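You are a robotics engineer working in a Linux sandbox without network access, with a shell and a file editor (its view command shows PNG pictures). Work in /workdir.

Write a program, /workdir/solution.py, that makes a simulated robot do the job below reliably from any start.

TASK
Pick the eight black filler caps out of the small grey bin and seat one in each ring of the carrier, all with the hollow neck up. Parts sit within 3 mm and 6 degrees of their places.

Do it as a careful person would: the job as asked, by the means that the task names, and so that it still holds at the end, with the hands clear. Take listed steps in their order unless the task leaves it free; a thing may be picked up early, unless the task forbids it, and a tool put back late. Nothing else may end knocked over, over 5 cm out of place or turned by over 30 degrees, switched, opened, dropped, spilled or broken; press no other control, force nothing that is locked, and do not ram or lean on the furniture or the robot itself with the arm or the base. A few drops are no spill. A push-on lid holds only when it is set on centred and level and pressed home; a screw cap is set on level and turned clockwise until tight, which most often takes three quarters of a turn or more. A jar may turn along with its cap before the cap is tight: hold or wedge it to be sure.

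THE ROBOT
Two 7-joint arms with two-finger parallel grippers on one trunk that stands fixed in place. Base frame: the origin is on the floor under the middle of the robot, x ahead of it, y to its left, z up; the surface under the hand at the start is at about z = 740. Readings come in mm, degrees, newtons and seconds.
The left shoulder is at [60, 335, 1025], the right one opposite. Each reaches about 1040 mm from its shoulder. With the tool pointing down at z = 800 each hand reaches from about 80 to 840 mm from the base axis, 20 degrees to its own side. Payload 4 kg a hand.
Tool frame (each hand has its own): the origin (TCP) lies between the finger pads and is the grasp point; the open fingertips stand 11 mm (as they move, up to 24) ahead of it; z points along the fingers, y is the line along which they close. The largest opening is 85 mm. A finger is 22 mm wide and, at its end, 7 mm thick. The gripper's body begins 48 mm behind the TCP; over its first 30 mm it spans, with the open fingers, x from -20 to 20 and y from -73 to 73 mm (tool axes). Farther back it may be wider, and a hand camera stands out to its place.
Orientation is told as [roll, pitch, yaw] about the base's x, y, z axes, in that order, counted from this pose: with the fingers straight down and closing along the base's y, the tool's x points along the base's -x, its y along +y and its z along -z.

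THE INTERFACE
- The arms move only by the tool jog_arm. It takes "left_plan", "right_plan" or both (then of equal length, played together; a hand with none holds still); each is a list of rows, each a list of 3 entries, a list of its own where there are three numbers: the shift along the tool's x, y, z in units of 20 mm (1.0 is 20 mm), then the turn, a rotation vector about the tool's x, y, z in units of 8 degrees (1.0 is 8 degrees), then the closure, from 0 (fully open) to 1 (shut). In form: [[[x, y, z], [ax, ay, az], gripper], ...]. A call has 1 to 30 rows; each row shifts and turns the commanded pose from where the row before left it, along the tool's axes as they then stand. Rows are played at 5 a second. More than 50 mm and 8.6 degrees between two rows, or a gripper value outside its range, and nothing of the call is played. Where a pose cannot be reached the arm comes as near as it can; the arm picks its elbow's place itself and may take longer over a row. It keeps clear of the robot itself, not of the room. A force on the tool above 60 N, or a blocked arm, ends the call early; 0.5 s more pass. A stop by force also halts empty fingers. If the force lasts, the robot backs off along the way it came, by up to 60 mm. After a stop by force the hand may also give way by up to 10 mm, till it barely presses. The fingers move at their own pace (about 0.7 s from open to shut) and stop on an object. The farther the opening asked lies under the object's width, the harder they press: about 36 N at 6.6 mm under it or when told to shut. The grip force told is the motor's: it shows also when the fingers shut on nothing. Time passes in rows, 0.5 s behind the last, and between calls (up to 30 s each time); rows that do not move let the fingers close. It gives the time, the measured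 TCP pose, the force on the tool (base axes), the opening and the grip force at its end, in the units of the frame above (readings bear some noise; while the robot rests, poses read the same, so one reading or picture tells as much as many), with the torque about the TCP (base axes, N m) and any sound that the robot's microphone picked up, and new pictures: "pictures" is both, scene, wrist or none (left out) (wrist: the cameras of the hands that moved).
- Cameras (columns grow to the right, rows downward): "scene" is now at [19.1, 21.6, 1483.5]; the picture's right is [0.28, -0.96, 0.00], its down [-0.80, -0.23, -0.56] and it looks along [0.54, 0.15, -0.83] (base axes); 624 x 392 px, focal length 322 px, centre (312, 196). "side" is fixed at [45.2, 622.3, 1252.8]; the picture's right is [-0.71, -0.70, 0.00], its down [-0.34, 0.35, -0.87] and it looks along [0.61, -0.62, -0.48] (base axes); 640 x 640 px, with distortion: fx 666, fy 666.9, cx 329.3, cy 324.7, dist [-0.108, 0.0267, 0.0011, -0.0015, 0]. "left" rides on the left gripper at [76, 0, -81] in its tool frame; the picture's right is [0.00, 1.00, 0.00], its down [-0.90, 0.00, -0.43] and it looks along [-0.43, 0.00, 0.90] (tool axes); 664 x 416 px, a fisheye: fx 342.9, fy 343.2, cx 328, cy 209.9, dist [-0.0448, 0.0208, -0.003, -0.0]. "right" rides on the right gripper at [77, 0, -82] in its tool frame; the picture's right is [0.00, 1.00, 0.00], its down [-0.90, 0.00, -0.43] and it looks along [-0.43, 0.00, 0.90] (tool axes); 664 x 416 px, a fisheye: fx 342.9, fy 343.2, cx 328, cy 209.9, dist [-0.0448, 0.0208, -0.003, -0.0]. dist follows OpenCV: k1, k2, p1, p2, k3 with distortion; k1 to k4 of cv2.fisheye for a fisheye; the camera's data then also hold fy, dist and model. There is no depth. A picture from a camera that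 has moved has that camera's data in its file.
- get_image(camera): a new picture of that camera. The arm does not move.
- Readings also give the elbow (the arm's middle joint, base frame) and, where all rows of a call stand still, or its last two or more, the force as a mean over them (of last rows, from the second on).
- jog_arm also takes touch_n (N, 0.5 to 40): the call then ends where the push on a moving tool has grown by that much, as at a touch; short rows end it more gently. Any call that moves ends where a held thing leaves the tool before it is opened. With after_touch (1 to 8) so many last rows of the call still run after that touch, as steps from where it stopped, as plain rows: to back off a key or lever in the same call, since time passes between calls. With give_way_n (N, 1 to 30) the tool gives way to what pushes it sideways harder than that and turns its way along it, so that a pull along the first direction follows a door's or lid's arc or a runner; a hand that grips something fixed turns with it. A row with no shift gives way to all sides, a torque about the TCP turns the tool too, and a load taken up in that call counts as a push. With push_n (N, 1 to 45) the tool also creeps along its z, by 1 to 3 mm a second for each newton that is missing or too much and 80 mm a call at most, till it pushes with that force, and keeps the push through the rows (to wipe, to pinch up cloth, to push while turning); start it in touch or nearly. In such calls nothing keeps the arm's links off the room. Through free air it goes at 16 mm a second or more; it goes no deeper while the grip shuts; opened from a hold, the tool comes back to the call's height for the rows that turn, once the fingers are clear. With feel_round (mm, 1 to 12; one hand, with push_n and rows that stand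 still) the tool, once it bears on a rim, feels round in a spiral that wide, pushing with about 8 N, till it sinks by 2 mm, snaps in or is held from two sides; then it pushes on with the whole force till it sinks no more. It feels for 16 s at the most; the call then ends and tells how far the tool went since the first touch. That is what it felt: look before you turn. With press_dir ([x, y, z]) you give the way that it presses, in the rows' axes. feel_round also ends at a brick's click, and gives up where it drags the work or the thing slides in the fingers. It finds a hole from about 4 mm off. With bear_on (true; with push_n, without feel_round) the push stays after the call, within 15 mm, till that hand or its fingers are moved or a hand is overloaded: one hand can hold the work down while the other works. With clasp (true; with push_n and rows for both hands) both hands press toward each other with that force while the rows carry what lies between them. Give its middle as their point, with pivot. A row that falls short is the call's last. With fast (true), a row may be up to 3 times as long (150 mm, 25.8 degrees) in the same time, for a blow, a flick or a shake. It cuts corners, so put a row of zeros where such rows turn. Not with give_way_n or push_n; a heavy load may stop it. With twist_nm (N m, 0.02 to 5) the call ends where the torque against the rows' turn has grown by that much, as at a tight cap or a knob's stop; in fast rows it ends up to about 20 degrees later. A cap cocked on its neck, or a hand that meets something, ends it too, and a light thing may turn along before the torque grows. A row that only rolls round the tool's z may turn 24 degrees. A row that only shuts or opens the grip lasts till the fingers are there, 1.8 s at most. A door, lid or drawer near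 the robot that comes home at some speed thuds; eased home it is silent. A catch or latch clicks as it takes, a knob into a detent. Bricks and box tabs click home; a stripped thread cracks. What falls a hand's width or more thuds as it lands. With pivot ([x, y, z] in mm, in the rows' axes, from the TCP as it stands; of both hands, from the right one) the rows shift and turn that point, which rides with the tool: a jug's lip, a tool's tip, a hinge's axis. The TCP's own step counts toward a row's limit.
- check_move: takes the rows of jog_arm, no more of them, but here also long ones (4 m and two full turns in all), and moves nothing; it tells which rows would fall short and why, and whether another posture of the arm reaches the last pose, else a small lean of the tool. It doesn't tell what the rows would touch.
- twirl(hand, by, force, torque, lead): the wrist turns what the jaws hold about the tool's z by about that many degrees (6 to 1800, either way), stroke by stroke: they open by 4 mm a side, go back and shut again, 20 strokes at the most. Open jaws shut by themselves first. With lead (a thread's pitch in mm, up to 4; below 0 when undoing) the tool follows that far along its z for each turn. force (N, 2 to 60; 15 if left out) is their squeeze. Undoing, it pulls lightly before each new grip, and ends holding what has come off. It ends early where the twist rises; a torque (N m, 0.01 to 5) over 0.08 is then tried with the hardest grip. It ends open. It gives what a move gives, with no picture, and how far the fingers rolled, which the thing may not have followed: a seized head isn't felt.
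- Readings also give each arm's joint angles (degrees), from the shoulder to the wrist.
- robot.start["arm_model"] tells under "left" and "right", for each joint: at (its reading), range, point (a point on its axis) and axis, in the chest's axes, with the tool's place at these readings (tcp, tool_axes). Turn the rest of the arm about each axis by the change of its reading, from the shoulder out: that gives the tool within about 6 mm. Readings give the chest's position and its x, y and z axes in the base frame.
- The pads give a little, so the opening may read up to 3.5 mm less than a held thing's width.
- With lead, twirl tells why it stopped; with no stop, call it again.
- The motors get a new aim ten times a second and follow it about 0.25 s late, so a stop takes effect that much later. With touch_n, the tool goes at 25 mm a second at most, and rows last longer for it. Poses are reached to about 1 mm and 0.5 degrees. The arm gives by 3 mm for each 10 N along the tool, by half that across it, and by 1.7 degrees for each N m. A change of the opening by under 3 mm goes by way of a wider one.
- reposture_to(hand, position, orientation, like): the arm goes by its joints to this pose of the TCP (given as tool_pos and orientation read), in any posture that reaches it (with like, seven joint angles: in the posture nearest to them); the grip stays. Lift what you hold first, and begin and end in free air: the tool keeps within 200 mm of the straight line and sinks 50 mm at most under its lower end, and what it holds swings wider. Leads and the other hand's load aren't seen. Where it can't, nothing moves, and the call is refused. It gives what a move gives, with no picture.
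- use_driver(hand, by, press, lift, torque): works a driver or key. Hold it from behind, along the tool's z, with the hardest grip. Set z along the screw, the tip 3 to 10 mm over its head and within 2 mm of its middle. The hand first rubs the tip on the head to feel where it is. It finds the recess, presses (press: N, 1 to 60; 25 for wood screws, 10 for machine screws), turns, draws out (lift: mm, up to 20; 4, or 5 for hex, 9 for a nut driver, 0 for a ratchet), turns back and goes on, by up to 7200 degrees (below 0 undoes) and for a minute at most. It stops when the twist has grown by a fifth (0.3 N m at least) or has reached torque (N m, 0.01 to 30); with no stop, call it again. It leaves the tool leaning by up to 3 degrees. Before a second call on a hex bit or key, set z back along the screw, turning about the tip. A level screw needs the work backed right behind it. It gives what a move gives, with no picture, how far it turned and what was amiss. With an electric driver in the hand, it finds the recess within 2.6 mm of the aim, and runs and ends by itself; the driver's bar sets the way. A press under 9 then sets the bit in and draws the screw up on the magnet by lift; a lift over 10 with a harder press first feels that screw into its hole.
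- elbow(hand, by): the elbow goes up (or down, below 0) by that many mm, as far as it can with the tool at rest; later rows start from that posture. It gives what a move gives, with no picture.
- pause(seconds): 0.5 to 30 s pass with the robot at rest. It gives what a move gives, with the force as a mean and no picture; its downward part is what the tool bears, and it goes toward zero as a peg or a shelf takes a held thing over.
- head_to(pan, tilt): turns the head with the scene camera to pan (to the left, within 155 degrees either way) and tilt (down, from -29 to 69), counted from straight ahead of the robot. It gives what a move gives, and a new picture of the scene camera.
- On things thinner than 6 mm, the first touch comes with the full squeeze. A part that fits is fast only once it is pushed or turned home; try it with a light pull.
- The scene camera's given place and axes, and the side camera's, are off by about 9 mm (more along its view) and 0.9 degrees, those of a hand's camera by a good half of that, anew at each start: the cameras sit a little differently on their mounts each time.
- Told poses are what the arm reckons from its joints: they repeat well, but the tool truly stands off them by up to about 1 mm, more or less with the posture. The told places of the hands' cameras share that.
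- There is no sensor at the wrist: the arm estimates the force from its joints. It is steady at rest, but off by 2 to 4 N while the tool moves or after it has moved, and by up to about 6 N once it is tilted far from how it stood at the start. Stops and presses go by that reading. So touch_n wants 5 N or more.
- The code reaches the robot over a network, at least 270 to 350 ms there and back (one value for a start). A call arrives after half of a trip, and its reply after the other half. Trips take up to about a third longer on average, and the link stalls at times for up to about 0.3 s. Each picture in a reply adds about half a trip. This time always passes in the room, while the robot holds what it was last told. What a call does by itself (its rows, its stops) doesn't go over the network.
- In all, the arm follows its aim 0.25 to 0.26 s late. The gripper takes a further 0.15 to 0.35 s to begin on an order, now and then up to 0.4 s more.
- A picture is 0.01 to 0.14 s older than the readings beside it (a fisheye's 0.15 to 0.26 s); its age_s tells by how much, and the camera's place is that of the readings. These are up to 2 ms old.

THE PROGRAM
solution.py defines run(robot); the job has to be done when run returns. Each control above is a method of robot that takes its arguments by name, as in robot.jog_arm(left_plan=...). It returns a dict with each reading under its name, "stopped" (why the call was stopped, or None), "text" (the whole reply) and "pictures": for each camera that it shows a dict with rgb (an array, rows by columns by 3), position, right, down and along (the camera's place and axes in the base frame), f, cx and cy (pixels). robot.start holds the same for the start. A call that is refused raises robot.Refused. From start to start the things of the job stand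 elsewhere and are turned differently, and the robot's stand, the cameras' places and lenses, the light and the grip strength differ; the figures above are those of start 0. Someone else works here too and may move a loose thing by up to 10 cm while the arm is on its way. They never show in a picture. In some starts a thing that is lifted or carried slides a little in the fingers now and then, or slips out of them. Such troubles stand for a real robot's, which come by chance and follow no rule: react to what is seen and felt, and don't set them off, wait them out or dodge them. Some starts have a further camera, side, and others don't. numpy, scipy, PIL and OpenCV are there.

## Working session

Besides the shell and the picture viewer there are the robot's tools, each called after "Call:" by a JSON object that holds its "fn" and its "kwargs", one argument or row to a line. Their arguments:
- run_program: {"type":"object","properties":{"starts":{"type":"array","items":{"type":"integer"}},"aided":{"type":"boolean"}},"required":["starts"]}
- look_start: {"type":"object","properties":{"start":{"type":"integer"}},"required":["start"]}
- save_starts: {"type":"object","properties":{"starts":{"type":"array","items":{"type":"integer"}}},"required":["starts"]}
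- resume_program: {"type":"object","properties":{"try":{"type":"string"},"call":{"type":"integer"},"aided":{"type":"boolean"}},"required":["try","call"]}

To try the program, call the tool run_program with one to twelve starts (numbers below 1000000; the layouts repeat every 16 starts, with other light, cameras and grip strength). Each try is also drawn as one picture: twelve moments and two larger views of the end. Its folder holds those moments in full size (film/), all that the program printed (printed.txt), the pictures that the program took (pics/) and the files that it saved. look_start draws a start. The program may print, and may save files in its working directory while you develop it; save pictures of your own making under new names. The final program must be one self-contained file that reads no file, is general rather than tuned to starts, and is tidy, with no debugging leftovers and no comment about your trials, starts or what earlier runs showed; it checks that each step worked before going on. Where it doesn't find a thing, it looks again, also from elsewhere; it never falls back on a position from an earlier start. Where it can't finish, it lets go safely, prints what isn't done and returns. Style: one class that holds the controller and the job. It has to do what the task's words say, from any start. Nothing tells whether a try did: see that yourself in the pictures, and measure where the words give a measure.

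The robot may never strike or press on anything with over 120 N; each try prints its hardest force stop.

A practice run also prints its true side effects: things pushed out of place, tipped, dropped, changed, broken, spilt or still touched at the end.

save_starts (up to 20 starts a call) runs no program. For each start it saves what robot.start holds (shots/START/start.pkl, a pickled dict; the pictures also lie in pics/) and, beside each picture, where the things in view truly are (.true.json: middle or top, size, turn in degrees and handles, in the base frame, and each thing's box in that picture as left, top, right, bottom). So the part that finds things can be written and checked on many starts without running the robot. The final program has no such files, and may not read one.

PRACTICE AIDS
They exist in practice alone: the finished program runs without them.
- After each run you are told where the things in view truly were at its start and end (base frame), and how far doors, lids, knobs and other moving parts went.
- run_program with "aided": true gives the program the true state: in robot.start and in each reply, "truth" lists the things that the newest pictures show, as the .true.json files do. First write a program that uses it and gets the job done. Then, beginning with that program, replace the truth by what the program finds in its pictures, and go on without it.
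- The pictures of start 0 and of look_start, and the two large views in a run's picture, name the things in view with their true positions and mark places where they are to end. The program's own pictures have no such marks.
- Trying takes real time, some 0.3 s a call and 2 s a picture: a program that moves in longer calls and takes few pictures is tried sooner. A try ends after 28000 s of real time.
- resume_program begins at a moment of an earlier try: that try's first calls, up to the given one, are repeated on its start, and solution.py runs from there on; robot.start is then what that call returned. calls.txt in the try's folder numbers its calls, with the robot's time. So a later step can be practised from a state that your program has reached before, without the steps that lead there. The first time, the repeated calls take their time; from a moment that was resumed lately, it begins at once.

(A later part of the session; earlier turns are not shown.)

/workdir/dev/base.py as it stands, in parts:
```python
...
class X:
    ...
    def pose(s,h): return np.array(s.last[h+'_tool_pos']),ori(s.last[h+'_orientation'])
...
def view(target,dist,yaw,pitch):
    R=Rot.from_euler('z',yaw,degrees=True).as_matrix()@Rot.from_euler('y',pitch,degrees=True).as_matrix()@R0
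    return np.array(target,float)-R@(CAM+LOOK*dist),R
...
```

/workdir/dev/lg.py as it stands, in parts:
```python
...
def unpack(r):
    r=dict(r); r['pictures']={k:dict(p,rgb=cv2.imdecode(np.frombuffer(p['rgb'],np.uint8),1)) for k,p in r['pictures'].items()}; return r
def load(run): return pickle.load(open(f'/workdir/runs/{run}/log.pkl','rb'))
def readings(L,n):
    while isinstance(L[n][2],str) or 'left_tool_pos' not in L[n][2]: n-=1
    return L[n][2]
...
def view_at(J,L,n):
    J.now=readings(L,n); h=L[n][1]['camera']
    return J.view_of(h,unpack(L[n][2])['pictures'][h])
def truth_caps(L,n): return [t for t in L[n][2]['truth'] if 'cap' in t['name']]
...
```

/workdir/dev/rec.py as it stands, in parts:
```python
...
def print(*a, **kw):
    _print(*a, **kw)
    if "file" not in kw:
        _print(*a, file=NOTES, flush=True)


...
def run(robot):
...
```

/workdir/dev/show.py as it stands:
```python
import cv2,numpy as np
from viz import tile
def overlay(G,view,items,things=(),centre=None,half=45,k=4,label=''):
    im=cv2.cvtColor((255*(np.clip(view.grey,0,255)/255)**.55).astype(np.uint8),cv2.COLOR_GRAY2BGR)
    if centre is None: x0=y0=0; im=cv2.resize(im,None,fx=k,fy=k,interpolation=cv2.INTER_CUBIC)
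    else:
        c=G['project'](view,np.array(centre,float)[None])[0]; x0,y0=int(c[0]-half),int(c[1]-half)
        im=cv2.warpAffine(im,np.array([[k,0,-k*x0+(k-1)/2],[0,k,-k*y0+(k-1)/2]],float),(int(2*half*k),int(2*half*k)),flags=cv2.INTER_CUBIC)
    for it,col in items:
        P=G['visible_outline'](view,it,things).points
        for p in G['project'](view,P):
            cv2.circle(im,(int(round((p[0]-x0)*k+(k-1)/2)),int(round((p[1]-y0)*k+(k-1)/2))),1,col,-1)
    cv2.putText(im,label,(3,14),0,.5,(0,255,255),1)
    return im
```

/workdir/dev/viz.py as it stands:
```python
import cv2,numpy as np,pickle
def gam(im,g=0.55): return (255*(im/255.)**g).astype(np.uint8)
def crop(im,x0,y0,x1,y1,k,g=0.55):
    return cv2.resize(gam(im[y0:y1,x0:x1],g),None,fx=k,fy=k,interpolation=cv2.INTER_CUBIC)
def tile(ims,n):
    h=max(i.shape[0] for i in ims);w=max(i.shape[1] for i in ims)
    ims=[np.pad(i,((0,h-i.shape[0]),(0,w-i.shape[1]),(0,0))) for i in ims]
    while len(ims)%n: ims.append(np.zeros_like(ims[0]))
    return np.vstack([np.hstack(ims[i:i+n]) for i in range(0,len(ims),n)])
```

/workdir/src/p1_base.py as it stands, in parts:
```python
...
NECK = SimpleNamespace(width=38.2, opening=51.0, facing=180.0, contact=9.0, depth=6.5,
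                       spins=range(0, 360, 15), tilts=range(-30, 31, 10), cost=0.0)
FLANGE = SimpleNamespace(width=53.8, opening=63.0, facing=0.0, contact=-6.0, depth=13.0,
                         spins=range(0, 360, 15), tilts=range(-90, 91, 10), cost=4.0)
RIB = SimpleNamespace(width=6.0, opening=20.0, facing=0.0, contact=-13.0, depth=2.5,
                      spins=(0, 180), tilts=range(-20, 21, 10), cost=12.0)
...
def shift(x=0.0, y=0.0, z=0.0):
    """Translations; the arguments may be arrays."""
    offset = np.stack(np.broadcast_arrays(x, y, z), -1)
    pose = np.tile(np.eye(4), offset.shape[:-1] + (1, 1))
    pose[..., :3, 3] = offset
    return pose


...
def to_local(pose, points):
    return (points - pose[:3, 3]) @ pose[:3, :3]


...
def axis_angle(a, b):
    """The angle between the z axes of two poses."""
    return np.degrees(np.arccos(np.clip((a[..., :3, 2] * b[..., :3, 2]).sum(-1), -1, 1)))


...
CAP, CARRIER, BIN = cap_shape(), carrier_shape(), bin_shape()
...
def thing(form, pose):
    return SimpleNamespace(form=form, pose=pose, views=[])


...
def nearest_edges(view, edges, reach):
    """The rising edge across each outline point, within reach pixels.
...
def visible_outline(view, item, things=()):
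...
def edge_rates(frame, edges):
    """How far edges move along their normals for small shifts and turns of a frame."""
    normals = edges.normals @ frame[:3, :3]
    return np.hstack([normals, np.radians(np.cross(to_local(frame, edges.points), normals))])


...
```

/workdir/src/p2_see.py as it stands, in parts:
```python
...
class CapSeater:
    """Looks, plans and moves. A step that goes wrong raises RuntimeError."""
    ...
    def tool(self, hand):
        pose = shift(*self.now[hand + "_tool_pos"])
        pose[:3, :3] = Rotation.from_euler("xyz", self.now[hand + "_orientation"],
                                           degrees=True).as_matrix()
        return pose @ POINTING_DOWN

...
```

```bash
cd /workdir; for s in 0 1; do echo == $s; grep -v -E "look_at err|ring . (seated|None)|  hold True \[ ?-?0\.. +-?0\..* \[ ?-?0\.  *-?0\.  *-?0\. *\]|  grasp|  release|\] seat" runs/008_start$s/notes.txt | cut -c1-200; done
```

```text
== 0
[23s #6] survey: filled [] table 739.5 carrier [587.8 221.  739.6] bin [ 671.8 -109.7  739.3] caps [(670, -59, 762, 18), (678, -156, 761, 18), (583, -199, 761, 18), (790, -26, 761, 179), (757, -197, 7
[23s #6] plan right 38.2 tilt -10 cost 0.7 [670.8 -59.2 762.2]
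[42s #11] plan right 38.2 tilt -10 cost 0.3 [670.6 -59.  762.2]
[72s #30] plan right 38.2 tilt 10 cost 0.6 [ 678.2 -156.7  761.7]
[78s #34] plan right 38.2 tilt 10 cost 0.3 [ 677.8 -156.8  762.1]
[109s #53] plan right 38.2 tilt 20 cost 0.9 [587.2 -21.4 761.7]
[115s #57] plan right 38.2 tilt 20 cost 0.6 [587.  -21.1 762.2]
[134s #67]   hold True [-0. -0. -0.] [ 0. -0. -0.] rim 1.00/6 mouth 0.38/56 err [-1.7  0.7 -0. ] tilt 180/177
[145s #76] plan right 38.2 tilt -30 cost 1.7 [ 583.3 -199.1  761.9]
[152s #80] plan right 38.2 tilt -30 cost 1.2 [ 583.  -199.4  761.8]
[184s #99] plan right 38.2 tilt 0 cost 0.7 [ 756.1 -107.9  761.8]
[190s #103] plan right 38.2 tilt 0 cost 0.4 [ 757.  -108.   762.1]
[222s #123] plan right 53.8 tilt 0 cost 4.6 [ 592.4 -113.7  761.6]
[229s #127] plan right 53.8 tilt 0 cost 4.1 [ 592.8 -113.7  761.9]
Looking again: the fingers met something on the way to a cap.
[280s #146] survey: filled [0, 1, 2, 3, 4] table 739.4 carrier [588.  220.9 739.4] bin [ 672.  -108.8  739.4] caps [(757, -197, 762, 179), (592, -113, 761, 179), (790, -26, 761, 179)]
[280s #146] plan right 53.8 tilt 0 cost 4.7 [ 592.7 -113.   762. ]
[299s #151] plan right 53.8 tilt 0 cost 4.1 [ 592.7 -113.5  761.9]
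[315s #158] turn_over right
[358s #176]   hold True [0.3 0.1 1. ] [-0.2 -6.  -0. ] rim 1.00/27 mouth 0.88/57 err [ 0.1 -0.7  0.8] tilt 174/179
[371s #185] plan right 53.8 tilt -20 cost 6.0 [ 757.6 -197.   762. ]
[383s #190] plan right 53.8 tilt -20 cost 4.9 [ 757.6 -197.5  761.7]
[396s #197] turn_over right
[450s #224] plan right 53.8 tilt 20 cost 9.0 [790.5 -26.5 761.8]
Looking again: the carrier or the bin is not where it was.
Looking again: the carrier and the bin are not found.
Looking again: the carrier and the bin are not found.
Looking again: the carrier and the bin are not found.
Not done: 8 rings are not seen to hold a cap.
end: t 732.0 calls 327 cpu 73 filled 0
== 1
[24s #8] survey: filled [] table 739.2 carrier [639.3 289.7 739.4] bin [ 672.1 -109.7  739. ] caps [(587, -21, 761, 18), (671, -59, 762, 18), (679, -156, 761, 18), (583, -199, 761, 17), (772, 116, 757
[24s #8] plan left 38.2 tilt 10 cost 0.9 [587.4 -21.5 761.8]
[43s #13] plan left 38.2 tilt 10 cost 0.3 [587.2 -21.6 762. ]
[74s #32] plan left 38.2 tilt -10 cost 0.6 [671.1 -59.4 762. ]
[84s #37] plan left 38.2 tilt -10 cost 0.3 [670.3 -59.8 761.6]
[113s #56] plan left 38.2 tilt 20 cost 1.6 [ 756.1 -108.1  761.5]
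[122s #61] plan left 38.2 tilt 20 cost 1.0 [ 755.4 -108.4  761.5]
[145s #74]   hold True [0. 0. 0.] [ 0.  0. -0.] rim 1.00/16 mouth 0.71/57 err [-0.3 -0.3 -0.6] tilt 180/179
[153s #80] plan right 38.2 tilt -30 cost 1.8 [ 584.  -199.6  761.2]
[166s #85] plan right 38.2 tilt -30 cost 1.2 [ 583.5 -199.9  762. ]
   #93 REFUSED reposture_to it found no way there; nothing moved
Looking again: it found no way there; nothing moved.
[212s #105] survey: filled [0, 1, 2] table 739.1 carrier [639.7 290.  739.1] bin [ 672.4 -109.2  739.1] caps [(678, -156, 761, 18), (770, -306, 756, 179), (772, 116, 756, 179), (485, 122, 756, 179)]
[250s #119] plan right 38.2 tilt 10 cost 1.0 [ 678.9 -156.9  761.7]
[257s #123] plan right 38.2 tilt 10 cost 0.5 [ 678.8 -156.8  761.8]
[287s #142] plan right 53.8 tilt 0 cost 4.4 [485.5 122.2 756.6]
[293s #146] plan right 53.8 tilt 0 cost 4.1 [485.6 122.7 756.6]
[307s #153] turn_over right
[356s #174]   hold True [-0.4 -0.   1.8] [ 0. -5.  0.] rim 1.00/17 mouth 0.97/56 err [-0.8  0.  -0.5] tilt 175/180
[367s #183] plan left 53.8 tilt 20 cost 5.0 [772.7 116.5 756.6]
[374s #187] plan left 53.8 tilt 20 cost 4.9 [772.1 116.1 756.5]
[388s #194] turn_over left
[408s #202]   hold True [-2.7  0.   3.2] [ 0.  -6.3  0. ] rim 0.94/20 mouth 0.00/0 err [ 3.1 -2.8  0.1] tilt 90/90
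[431s #212]   hold True [-4.2 -0.   6.8] [-0.   1.2  0. ] rim 0.95/22 mouth 0.66/58 err [-0.4 -1.4 -3.5] tilt 179/175
   #217 jog_arm stopped=stopped in row 7 (right hand): the force on the tool changed by as much as was asked; the commanded pose now lies on the row's line, as far along as the tool got stopped in row
[443s #221] plan right 53.8 tilt 10 cost 5.8 [ 770.1 -306.5  756.5]
[452s #225] plan right 53.8 tilt 10 cost 4.7 [ 769.  -307.1  756.5]
[465s #232] turn_over right
   #237 REFUSED reposture_to it found no way there; nothing moved
Looking again: it found no way there; nothing moved.
Looking again: the carrier and the bin are not found.
Looking again: the carrier and the bin are not found.
Looking again: the carrier and the bin are not found.
[734s #333] put_down right
Traceback (most recent call last):
  File "solution.py", line 1510, in run
    job.work()
    ~~~~~~~~^^
  File "solution.py", line 1387, in work
    self.give_up()
    ~~~~~~~~~~~~^^
  File "solution.py", line 1371, in give_up
    action(hand)
    ~~~~~~^^^^^^
  File "solution.py", line 1498, in put_down
    super().put_down(hand)
    ~~~~~~~~~~~~~~~~^^^^^^
  File "solution.py", line 1328, in put_down
    for item in self.things() + [thing(CARRIER_BASE, self.carrier.pose)]:
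                                                     ^^^^^^^^^^^^^^^^^
AttributeError: 'NoneType' object has no attribute 'pose'
```

View /workdir/runs/008_start0/film.png

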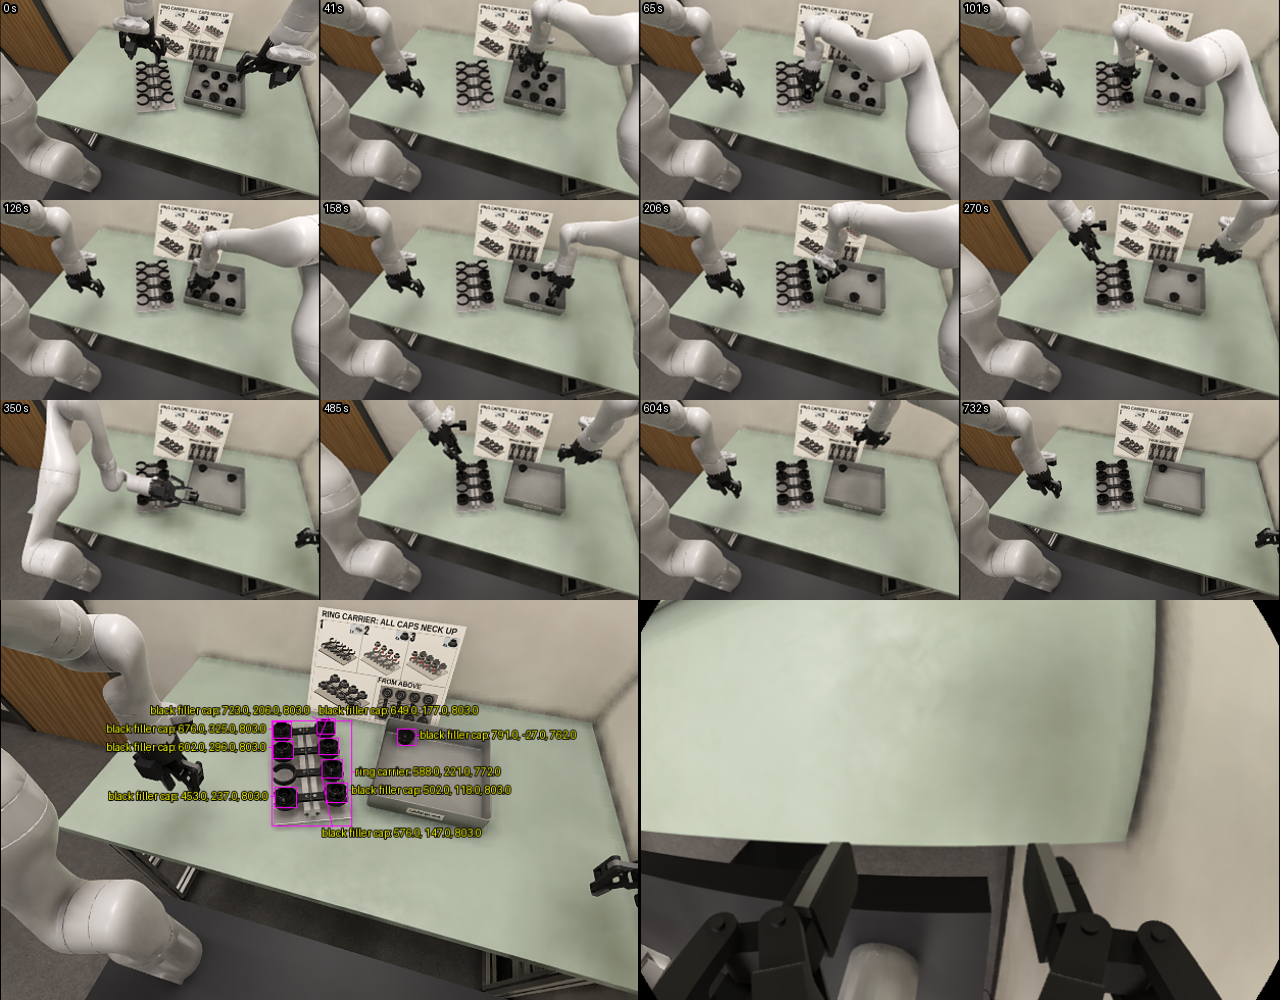

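```bash
cd /workdir && for s in 6 9; do echo == $s; grep -v -E "look_at err|ring . (seated|None)|  hold True \[ ?-?0\.. +-?0\..* \[ ?-?0\.  *-?0\.  *-?0\. *\]|  grasp|  release|\] seat|plan .* cost 0" runs/008_start$s/notes.txt | cut -c1-170; done; sed -n '/#176\]/,/#203\]/p' runs/008_start9/notes.txt | cut -c1-170 | tail -14; python3 - <<'E'
exec(open('/workdir/dev/lg.py').read())
L=load('008_start0')
for n in range(128,135):
    nm,kw,r=L[n]; rr=readings(L,n); print(n,nm,{k:(len(v) if isinstance(v,list) else v) for k,v in kw.items()},rr['t'],rr['right_tool_pos'],rr['right_orientation'],rr['right_force'],rr['right_gripper_width'],rr['stopped'])
print(np.array([r[0] for r in L[132][1]['right_plan']]).sum(0)*20)
L=load('008_start1')
for n in (92,93,233,234,235,236,237):
    nm,kw,r=L[n]; rr=readings(L,n); print(n,nm,{k:np.round(v) if isinstance(v,list) else v for k,v in kw.items()} if nm=='reposture_to' else '',rr['right_tool_pos'],rr['right_joint angles'],rr['left_tool_pos'],rr['left_joint angles'])
E
```

```text
== 6
[22s #6] survey: filled [] table 739.4 carrier [593.1 241.8 739.6] bin [ 621.7 -159.   739. ] caps [(621, -109, 761, 18), (537, -70, 761, 18), (628, -206, 761, 18), (533,
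[58s #21]   hold True [-2.1 -0.   0.2] [-0.1 -5.7 -0. ] rim 1.00/26 mouth 0.93/51 err [-1.   0.3 -0. ] tilt 174/180
[155s #78] plan left 38.2 tilt -10 cost 1.4 [537.5 -70.7 761.9]
[248s #129] plan right 53.8 tilt -10 cost 5.1 [ 503.1 -153.4  761.5]
[257s #133] plan right 53.8 tilt -10 cost 4.3 [ 503.1 -153.4  761.5]
[273s #140] turn_over right
[293s #148]   hold True [2.8 0.  2. ] [-0.1  0.7  0. ] rim 0.91/19 mouth 0.00/0 err [-0.5 -0.2 -0.6] tilt 91/90
[332s #167] plan right 53.8 tilt 20 cost 5.9 [ 707.7 -247.3  761.9]
[343s #172] plan right 53.8 tilt 20 cost 5.0 [ 707.1 -246.9  761.9]
[357s #179] turn_over right
[374s #187]   hold True [-2.7  0.1  2.7] [-0.  -6.2 -0. ] rim 0.98/32 mouth 0.00/0 err [1.5 4.7 0.3] tilt 90/90
[400s #197]   hold True [-1.4  0.3  7.9] [ 0.   0.1 -0. ] rim 0.98/27 mouth 0.96/54 err [-0.7  1.7 -2.5] tilt 180/175
[411s #206] plan left 6.0 tilt 20 cost 13.9 [736.7 -46.2 762. ]
[418s #210]   look_at gone
Looking again: the carrier and the bin are not found.
Looking again: the carrier and the bin are not found.
Looking again: the carrier and the bin are not found.
Looking again: the carrier and the bin are not found.
Looking again: the carrier and the bin are not found.
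Not done: 8 rings are not seen to hold a cap.
end: t 859.2 calls 372 cpu 71 filled 0
== 9
[20s #7] survey: filled [] table 739.9 carrier [585.   92.  740.1] bin [ 621.8 -259.8  739.4] caps [(628, -307, 761, 18), (706, -257, 762, 18), (621, -209, 761, 18), (872
[145s #78] plan right 38.2 tilt 20 cost 1.0 [ 537.4 -171.   761.9]
[170s #92]   hold True [-0. -0.  0.] [-0.  0.  0.] rim 0.99/9 mouth 0.57/57 err [-0.8 -0.5 -0.3] tilt 180/179
[174s #95]   hold True [-0. -0.  0.] [0. 0. 0.] rim 1.00/13 mouth 0.53/57 err [-0.9 -0.2 -0.9] tilt 180/179
[182s #101] plan right 38.2 tilt -10 cost 1.3 [ 533.4 -349.7  762.3]
[224s #125] plan right 53.8 tilt 0 cost 4.8 [ 516.1 -450.1  757.3]
[232s #129] plan right 53.8 tilt 0 cost 4.1 [ 516.6 -450.4  757.2]
[245s #136] turn_over right
[300s #164] plan right 53.8 tilt 20 cost 5.4 [ 709.8 -170.7  762.2]
[311s #169] plan right 53.8 tilt 20 cost 4.9 [ 709.9 -170.6  762.3]
[325s #176] turn_over right
[342s #184]   hold True [-0.5  0.   1.5] [-0.1 -0.6 -0. ] rim 0.97/24 mouth 0.00/0 err [-0.1  1.6  0.6] tilt 91/90
[364s #194]   hold True [-2.7  0.   4.3] [-0.  -5.8 -0. ] rim 1.00/47 mouth 0.89/56 err [-0.7  4.  -3.3] tilt 174/179
   #199 jog_arm stopped=stopped in row 7 (left hand): the force on the tool changed by as much as was asked; the commanded pose now lies on the row's line, as far along a
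[376s #203]   ring 5 amiss err [-0.3  1.3 -5.3] tilt 180/165
Looking again: a cap is not seen to sit in its ring.
Looking again: the carrier and the bin are not found.
Looking again: the carrier and the bin are not found.
Looking again: the carrier and the bin are not found.
Looking again: the carrier and the bin are not found.
Not done: 8 rings are not seen to hold a cap.
end: t 728.9 calls 332 cpu 66 filled 0
[325s #176] turn_over right
[326s #178]   hold True [0.2 0.1 0.1] [ 0. -0.  0.] rim 0.93/31 mouth 0.00/0 err [-0.1 -0.3  0.2] tilt 0/0
[342s #184]   hold True [-0.5  0.   1.5] [-0.1 -0.6 -0. ] rim 0.97/24 mouth 0.00/0 err [-0.1  1.6  0.6] tilt 91/90
[348s #187]   grasp left 36.5 F [3.7, -0.3, -1.3]
[348s #187]   release right F [1.8, 3.8, -0.5] cap at [419.9  61.5 899.6] carrier err [-0.3  0.2]
[357s #190] seat left
[364s #194]   hold True [-2.7  0.   4.3] [-0.  -5.8 -0. ] rim 1.00/47 mouth 0.89/56 err [-0.7  4.  -3.3] tilt 174/179
[368s #197]   hold True [-0.1 -0.  -0. ] [-0.  0. -0.] rim 0.96/36 mouth 0.81/56 err [-0.   3.6 -4. ] tilt 180/174
   #199 jog_arm stopped=stopped in row 7 (left hand): the force on the tool changed by as much as was asked; the commanded pose now lies on the row's line, as far along a
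[372s #199]   release left F [-0.5, 3.8, 0.6] cap at [532.2 147.1 806.6] carrier err [0.4 0.3]
[376s #203]   ring 5 amiss err [-0.3  1.3 -5.3] tilt 180/165
128 jog_arm {'right_plan': 4, 'pictures': 'none'} 231.9 [593.3, -113.2, 824.0] [-0.3, 0.1, -47.0] [0.8, 0.2, 0.2] 63.6 None
129 pause {'seconds': 0.5} 233.3 [593.3, -112.8, 824.7] [-0.2, 0.1, -47.0] [0.2, -0.3, 0.0] 63.6 None
130 get_image {'camera': 'right'} 233.3 [593.3, -112.8, 824.7] [-0.2, 0.1, -47.0] [0.2, -0.3, 0.0] 63.6 None
131 jog_arm {'right_plan': 2, 'pictures': 'none'} 236.3 [592.7, -114.7, 798.4] [0.1, 0.6, -47.0] [0.8, -0.2, 0.7] 63.6 None
132 jog_arm {'right_plan': 6, 'touch_n': 10.0, 'pictures': 'none'} 239.1 [592.6, -113.4, 776.8] [0.1, 0.5, -47.0] [0.2, -0.2, 0.2] 63.6 None
133 jog_arm {'right_plan': 5, 'pictures': 'none'} 241.0 [593.1, -114.4, 884.1] [0.1, 0.5, -47.0] [0.0, 0.1, -0.7] 63.6 None
134 reposture_to {'hand': 'right', 'position': 3, 'orientation': 3, 'like': 7} 246.8 [345.3, -420.0, 919.7] [-0.2, 0.0, 179.9] [0.6, -0.1, -1.6] 63.6 None
[ 0.2  0.8 23.6]
92 jog_arm  [583.2, -202.2, 883.9] [17.5, 44.1, -2.2, 72.2, 10.8, 71.1, 47.8] [344.9, 420.1, 919.2] [-14.7, 8.9, 3.5, 123.3, -0.7, 47.7, 18.9]
93 reposture_to {'hand': 'right', 'position': array([523., 353., 884.]), 'orientation': array([  0., -30.,  87.]), 'like': array([  49.,   66.,    0.,   31.,  -21.,   60., -135.])} [583.2, -202.2, 883.9] [17.5, 44.1, -2.2, 72.2, 10.8, 71.1, 47.8] [344.9, 420.1, 919.2] [-14.7, 8.9, 3.5, 123.3, -0.7, 47.7, 18.9]
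233 pause  [768.4, -307.4, 884.3] [-3.2, 64.4, -2.4, 29.1, -8.0, 84.0, 74.0] [344.8, 420.1, 919.2] [-18.8, 9.2, -1.2, 123.1, 0.4, 47.8, 17.4]
234 get_image  [768.4, -307.4, 884.3] [-3.2, 64.4, -2.4, 29.1, -8.0, 84.0, 74.0] [344.8, 420.1, 919.2] [-18.8, 9.2, -1.2, 123.1, 0.4, 47.8, 17.4]
235 jog_arm  [768.4, -307.4, 884.1] [-3.2, 64.4, -2.4, 29.1, -8.0, 84.0, 74.0] [344.8, 420.1, 919.2] [-18.8, 9.2, -1.2, 123.1, 0.4, 47.8, 17.4]
236 reposture_to {'hand': 'right', 'position': array([ 564., -190.,  906.]), 'orientation': array([ -57.,   45., -124.]), 'like': array([-10.,  67.,  -1.,  54., -47., 108.,  96.])} [564.2, -190.6, 906.0] [-10.5, 67.7, -3.0, 53.1, -46.0, 107.4, 95.4] [344.8, 420.1, 919.2] [-18.8, 9.2, -1.2, 123.1, 0.4, 47.8, 17.4]
237 reposture_to {'hand': 'right', 'position': array([420., -74., 899.]), 'orientation': array([-100.,   44.,  166.]), 'like': array([ -9.,  70.,   0., 123., -87.,  96., 148.])} [564.2, -190.6, 906.0] [-10.5, 67.7, -3.0, 53.1, -46.0, 107.4, 95.4] [344.8, 420.1, 919.2] [-18.8, 9.2, -1.2, 123.1, 0.4, 47.8, 17.4]
```

```bash
cd /workdir && cat > dev/holds.py <<'E'
exec(open('/workdir/dev/lg.py').read())
def holds(run):
    L=load(run); M=pickle.load(open(f'/workdir/runs/{run}/marks.pkl','rb')); J=CapSeater(SimpleNamespace(start=unpack(L[0][2]))); out=[]
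    for n,h,w,before,mount,th in M:
        grip=min((NECK,FLANGE,RIB),key=lambda g:abs(g.width-w))
        while L[n][0]!='get_image' or L[n][1]['camera']!=h: n-=1
        J.mounts[h]=mount; J.held={h:SimpleNamespace(grip=grip,pose=before)}
        v=view_at(J,L,n); P=v.tool@before
        things=[thing(CAP if c else CARRIER if i==0 else BIN,p) for i,(p,c) in enumerate(th)]
        tc=truth_caps(L,n) if L[n][2].get('truth') else []
        t=min(tc,key=lambda t:np.linalg.norm(t['centre']-P[:3,3])) if tc else None
        tilt=np.degrees(np.arctan2(before[0,2],abs(before[2,2])))
        out.append(SimpleNamespace(run=run,n=n,hand=h,grip=grip,before=before,view=v,things=things,truth=t,tilt=tilt,name=f'{run[4:]} {n} {tilt:.0f}'))
    return out
E
cat > dev/t_h2.py <<'E'
exec(open('/workdir/dev/holds.py').read())
H=sum([holds(r) for r in sys.argv[1:]],[])
pickle.dump(len(H),open('/tmp/x','wb'))
for h in H: 
    P=h.view.tool@h.before; print(h.name,h.grip.width,h.view.opening,to_local(h.view.tool,np.array(h.truth['centre']))-h.before[:3,3],round(180-axis_angle(P,shift())),h.truth['tilt'],'|',end=' ')
sel={}
for h in H:
    if h.grip is NECK and abs(h.tilt-round(h.tilt,-1))<1: sel.setdefault(round(h.tilt),[]).append(h)
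ims=[]
for k in sorted(sel):
    for h in sel[k][::max(1,len(sel[k])//2)][:2]:
        c=h.view.held[h.hand]; ims.append(show.overlay(G,h.view,[(c,(0,0,255))],[],c.pose[:3,3],92,2.6,h.name))
cv2.imwrite('/workdir/v/a.png',tile(ims[:12],4))
E
python3 dev/t_h2.py 008_start0 008_start1 008_start6 008_start9
```

```text
start0 21 -10 38.2 38.9 [ 0.9 -0.3 -0.8] 180 179 | start0 24 -10 38.2 38.9 [ 1.4  0.7 -0.2] 180 179 | start0 44 10 38.2 39.2 [ 1.   0.4 -0.2] 180 178 | start0 47 10 38.2 39.2 [ 0.9  1.2 -0.1] 180 178 | start0 67 20 38.2 39.2 [0.9 1.6 0.3] 180 177 | start0 70 20 38.2 39.2 [0.3 1.  0. ] 180 177 | start0 90 -30 38.2 38.1 [ 0.1 -0.5 -1.3] 180 180 | start0 93 -30 38.2 38.1 [ 0.1 -0.2 -0.3] 180 179 | start0 114 -0 38.2 38.9 [ 0.4 -0.3 -0.8] 180 179 | start0 117 0 38.2 38.9 [-0.1 -0.5 -1. ] 180 179 | start0 160 0 53.8 53.2 [-1.1 -0.7 -1.3] 1 0 | start0 166 -0 53.8 53.2 [-0.2  0.3 -1.8] 90 89 | start0 176 -0 38.2 38.9 [ 0.5 -0.5  1.8] 180 179 | start0 179 6 38.2 38.9 [ 0.7 -0.1  0.4] 180 174 | start0 199 20 53.8 53.5 [-0.3  0.1 -0.8] 1 0 | start0 205 20 53.8 53.5 [ 0.4  0.5 -0.3] 90 90 | start0 215 -0 38.2 37.5 [-0.  -0.1  0.2] 180 179 | start0 218 0 38.2 37.5 [ 0.1 -0.1  1. ] 180 179 | start1 23 10 38.2 38.5 [ 0.2 -0.3 -0.8] 180 178 | start1 26 10 38.2 38.5 [ 1.1 -0.4 -0.9] 180 178 | start1 47 -10 38.2 37.4 [-0.4 -0.7  0.6] 180 179 | start1 50 -10 38.2 37.4 [ 0.1 -0.1  0.1] 180 179 | start1 71 20 38.2 37.7 [-0.1 -0.2 -0. ] 180 179 | start1 74 20 38.2 37.7 [ 0.  -0.4 -0.7] 180 179 | start1 110 -30 38.2 38.9 [ 0.6  0.5 -0.4] 180 179 | start1 113 -30 38.2 38.9 [ 0.4 -0.3 -0.5] 180 179 | start1 133 10 38.2 38.9 [-0.1 -0.9 -0.6] 180 178 | start1 136 10 38.2 38.9 [ 0.8  0.2 -0.6] 180 178 | start1 155 0 53.8 53.3 [ 0.6  0.5 -1.5] 1 0 | start1 161 -0 53.8 53.3 [ 0.6  0.4 -1.2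] 90 89 | start1 174 -0 38.2 37.4 [ 0.3 -0.4  1.3] 180 180 | start1 177 5 38.2 37.4 [ 0.4 -0.9 -0.1] 179 175 | start1 196 -20 53.8 53.6 [ 1.2 -0.6 -0.3] 1 0 | start1 202 -20 53.8 53.6 [-0.1  0.2 -0. ] 90 90 | start1 212 20 38.2 39.2 [-1.8 -0.8  4. ] 180 175 | start1 215 19 38.2 39.2 [ 1.6 -0.9 -2.9] 180 175 | start1 234 -10 53.8 53.6 [-0.1 -0.4 -0.8] 1 0 | start6 21 -0 38.2 36.1 [-1.2  0.5  0.2] 180 180 | start6 24 6 38.2 36.1 [1.1 0.3 0.2] 180 175 | start6 45 -20 38.2 38.9 [-0.  -0.4 -0. ] 180 180 | start6 48 -20 38.2 38.9 [ 0.3 -1.  -0.2] 180 179 | start6 69 -20 38.2 38.9 [-0.3 -0.7 -0.3] 180 179 | start6 72 -20 38.2 38.9 [ 0.3 -1.1 -0.7] 180 179 | start6 96 -10 38.2 37.3 [ 0.8 -0.5 -0.6] 180 179 | start6 99 -10 38.2 37.3 [ 0.9 -0.  -1. ] 180 179 | start6 120 -0 38.2 38.0 [ 0.6  0.1 -0. ] 180 180 | start6 123 0 38.2 38.0 [ 0.7  1.  -0.4] 180 180 | start6 142 10 53.8 53.6 [ 1.   0.1 -0.1] 1 0 | start6 148 10 53.8 53.1 [3.  0.8 2.2] 90 90 | start6 158 -0 38.2 38.4 [-0.4  0.   0.6] 180 180 | start6 161 0 38.2 38.4 [-0.2 -0.1  0.2] 180 180 | start6 181 -20 53.8 53.6 [ 0.9  0.4 -0.5] 1 0 | start6 187 -20 53.8 53.6 [ 0.4 -0.2 -1.3] 90 90 | start6 197 -0 38.2 38.4 [0.4 0.4 5.4] 180 175 | start6 200 -0 38.2 38.4 [ 1.4  0.2 -1.9] 180 175 | start9 22 10 38.2 36.5 [-1.   0.5 -0.2] 180 179 | start9 25 10 38.2 36.5 [-0.   0.6  0.1] 180 180 | start9 46 -10 38.2 38.8 [-0.4 -0.1 -0.2] 180 179 | start9 49 -10 38.2 38.8 [ 0.7 -0.1 -0.1] 180 179 | start9 69 -10 38.2 36.9 [ 0.3 -0.3  0.9] 180 179 | start9 72 -10 38.2 36.9 [0.4 0.1 0.8] 180 179 | start9 92 20 38.2 38.8 [ 1.  -0.1  0. ] 180 179 | start9 95 20 38.2 38.8 [ 1.1  0.3 -0.5] 180 179 | start9 116 -20 38.2 38.8 [ 0.4 -0.5 -0.4] 180 180 | start9 119 -20 38.2 38.8 [-0.4 -0.4 -0.6] 180 180 | start9 138 0 53.8 53.6 [ 0.1  0.1 -0.9] 1 0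 | start9 144 -0 53.8 53.6 [ 0.3 -0.4  0.1] 90 89 | start9 155 -0 38.2 37.6 [0.5 0.4 0.7] 180 179 | start9 158 0 38.2 37.6 [0.  0.8 0.4] 180 179 | start9 178 -20 53.8 53.6 [ 0.5 -0.   0.4] 0 0 | start9 184 -20 53.8 53.6 [ 0.6 -0.   0.2] 90 90 | start9 194 -0 38.2 36.5 [1.4 0.2 1. ] 180 179 | start9 197 6 38.2 36.5 [ 3.8  0.7 -3.7] 180 174 | 
```

View /workdir/v/a.png

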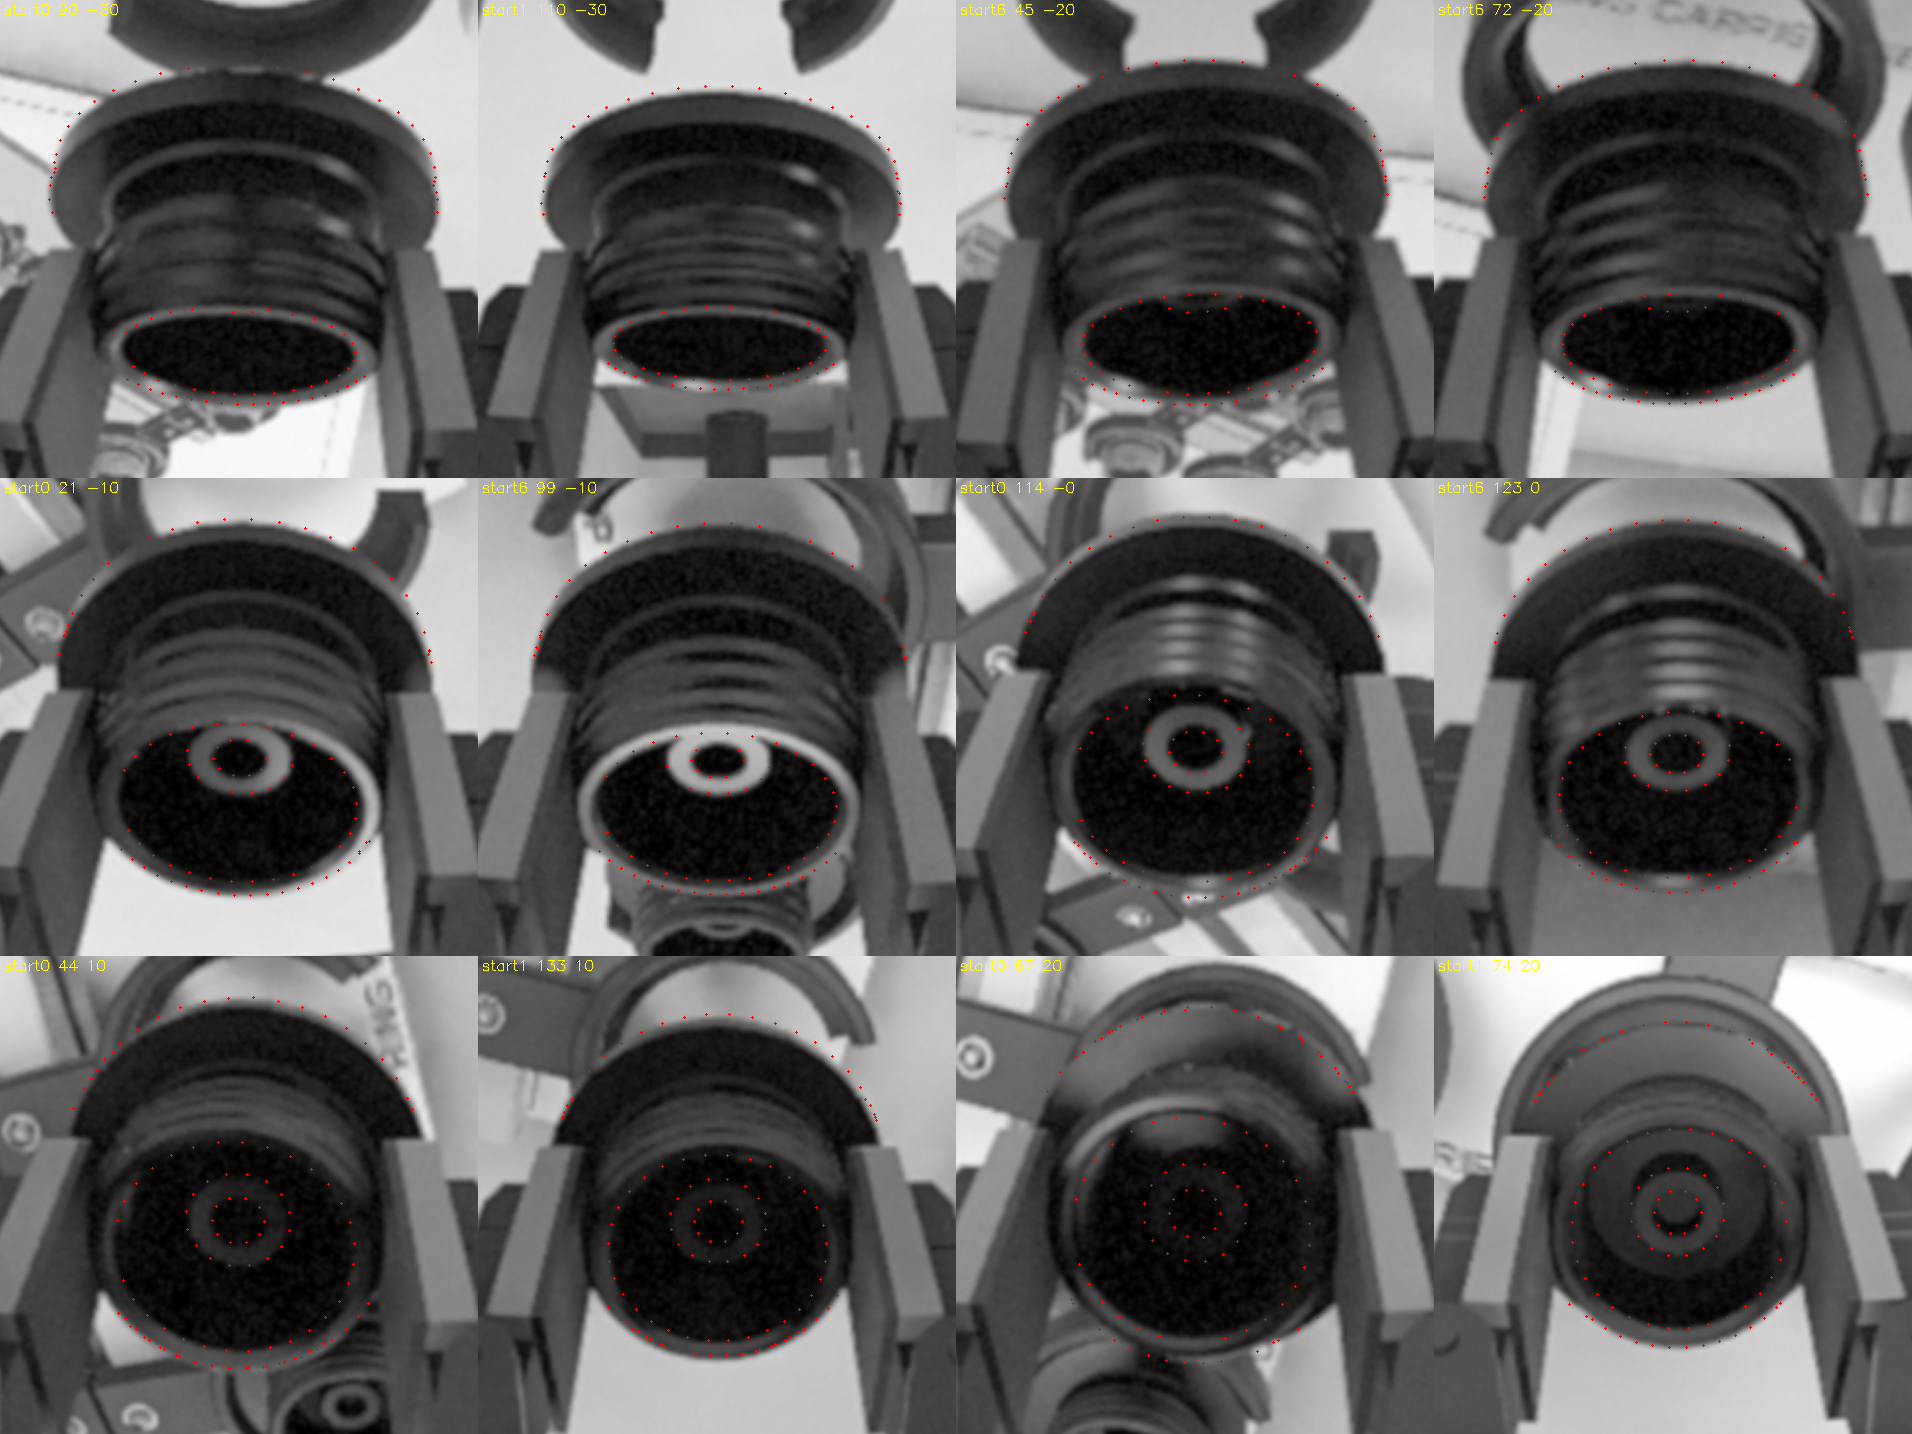

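```bash
cd /workdir && cat > dev/t_shape.py <<'E'
exec(open('/workdir/dev/holds.py').read())
H=sum([holds(r) for r in sys.argv[1:]],[])
H=[h for h in H if abs(h.tilt-round(h.tilt,-1))<1 and np.linalg.norm(to_local(h.view.tool,np.array(h.truth['centre']))-h.before[:3,3])<2]
print(len(H))
feat={}
data=[]
for h in H:
    v=h.view; c=v.held[h.hand]; J=CapSeater.__new__(CapSeater)
    e=visible_outline(v,c,h.things); off,con,sc=nearest_edges(v,e,4)
    loc=to_local(c.pose,e.points); nl=e.normals@c.pose[:3,:3]; r=np.hypot(loc[:,0],loc[:,1])
    keys=[(round(a,1),round(b,1)) if abs(nz)>1e-3 else (round(a,1),'f') for a,b,nz in zip(r,loc[:,2],nl[:,2])]
    for k in keys: feat.setdefault(k,len(feat))
    data.append((h,keys,off/sc,con,(nl[:,:2]*loc[:,:2]).sum(1)/r,nl[:,2],edge_rates(shift(*c.pose[:3,3])@shift(*-v.tool[:3,3])@v.tool,e),e.trust))
nf=len(feat); N=2*nf+6*len(H); A=[];b=[];w=[]
for i,(h,keys,off,con,nr,nz,R,tr) in enumerate(data):
    rows=np.zeros((len(keys),N)); idx=np.array([feat[k] for k in keys]); ar=np.arange(len(keys))
    rows[ar,2*idx]=nr; rows[ar,2*idx+1]=nz; rows[:,2*nf+6*i:2*nf+6*i+6]=R
    A.append(rows); b.append(off); w.append(np.clip(con/.15,0,1)**2*np.maximum(tr,.5))
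A=np.vstack(A);b=np.concatenate(b);w0=np.concatenate(w)/0.6**2; prior=np.r_[np.full(2*nf,1.5),np.tile([.5,.5,.5,.4,.8,.01],len(H))]**-2.
x=np.zeros(N)
for it in range(8):
    w=w0/(1+((b-A@x)/(1.0 if it<2 else .35))**2); Nn=A.T@(A*w[:,None])+np.diag(prior); x=np.linalg.solve(Nn,A.T@(w*b))
C=np.linalg.inv(Nn); res=b-A@x
for k,i in feat.items():
    m=(A[:,2*i]!=0)&(w0>1); print(k,m.sum(),'dr %.2f dz %.2f'%tuple(x[2*i:2*i+2]),'sd %.2f %.2f'%tuple(np.sqrt(np.diag(C)[2*i:2*i+2])),'res %.2f'%(1.48*np.median(abs(res[m])) if m.any() else 0))
P=x[2*nf:].reshape(-1,6); print(P.mean(0).round(2).tolist(),P.std(0).round(2).tolist())
for t in (-30,-20,-10,0,10,20):
    m=np.array([round(h.tilt)==t and h.grip is NECK for h in H]); print(t,m.sum(),P[m].mean(0).round(2).tolist())
m=np.array([h.grip is FLANGE for h in H]); print('fl',m.sum(),P[m].mean(0).round(2).tolist())
ims=[show.overlay(G,h.view,[(h.view.held[h.hand],(0,0,255))],[],h.view.held[h.hand].pose[:3,3],105,2.2,h.name) for h in H if h.grip is FLANGE]
cv2.imwrite('/workdir/v/a.png',tile(ims[:12],4))
E
python3 dev/t_shape.py 008_start0 008_start1 008_start6 008_start9
```

```text
64
(np.float64(26.9), np.float64(-8.6)) 630 dr -0.30 dz -0.24 sd 0.06 0.14 res 0.16
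(np.float64(26.9), np.float64(-3.5)) 237 dr -0.09 dz -0.08 sd 0.07 0.27 res 0.13
(np.float64(19.1), np.float64(15.0)) 290 dr -0.24 dz 0.47 sd 0.16 0.27 res 0.13
(np.float64(17.4), np.float64(17.5)) 566 dr 0.33 dz -0.48 sd 0.14 0.16 res 0.14
(np.float64(26.9), 'f') 91 dr -0.16 dz -0.00 sd 0.07 1.50 res 0.16
(np.float64(15.0), np.float64(16.8)) 1347 dr 0.32 dz -0.13 sd 0.05 0.11 res 0.60
(np.float64(7.0), np.float64(7.5)) 482 dr -0.53 dz -0.02 sd 0.04 0.12 res 0.16
(np.float64(3.5), np.float64(7.5)) 346 dr 0.35 dz -0.09 sd 0.04 0.12 res 0.14
(np.float64(19.1), 'f') 4 dr 0.35 dz 0.00 sd 0.30 1.50 res 0.04
(np.float64(15.0), 'f') 1 dr -0.68 dz 0.00 sd 0.62 1.50 res 0.23
(np.float64(3.5), 'f') 2 dr -0.05 dz 0.00 sd 0.50 1.50 res 0.37
[-0.04, 0.03, -0.03, 0.0, -0.11, 0.0] [0.33, 0.09, 0.35, 0.05, 0.22, 0.0]
-30 4 [-0.27, 0.01, -0.45, -0.1, 0.16, 0.0]
-20 6 [-0.09, 0.07, -0.2, 0.01, 0.11, -0.0]
-10 10 [-0.08, 0.03, 0.02, 0.04, -0.06, -0.0]
0 14 [0.1, 0.0, 0.29, 0.0, -0.19, 0.0]
10 8 [-0.18, 0.0, -0.34, 0.02, -0.03, 0.0]
20 6 [0.16, 0.1, 0.11, -0.02, -0.34, -0.0]
fl 16 [-0.08, 0.03, -0.08, -0.01, -0.18, -0.0]
```

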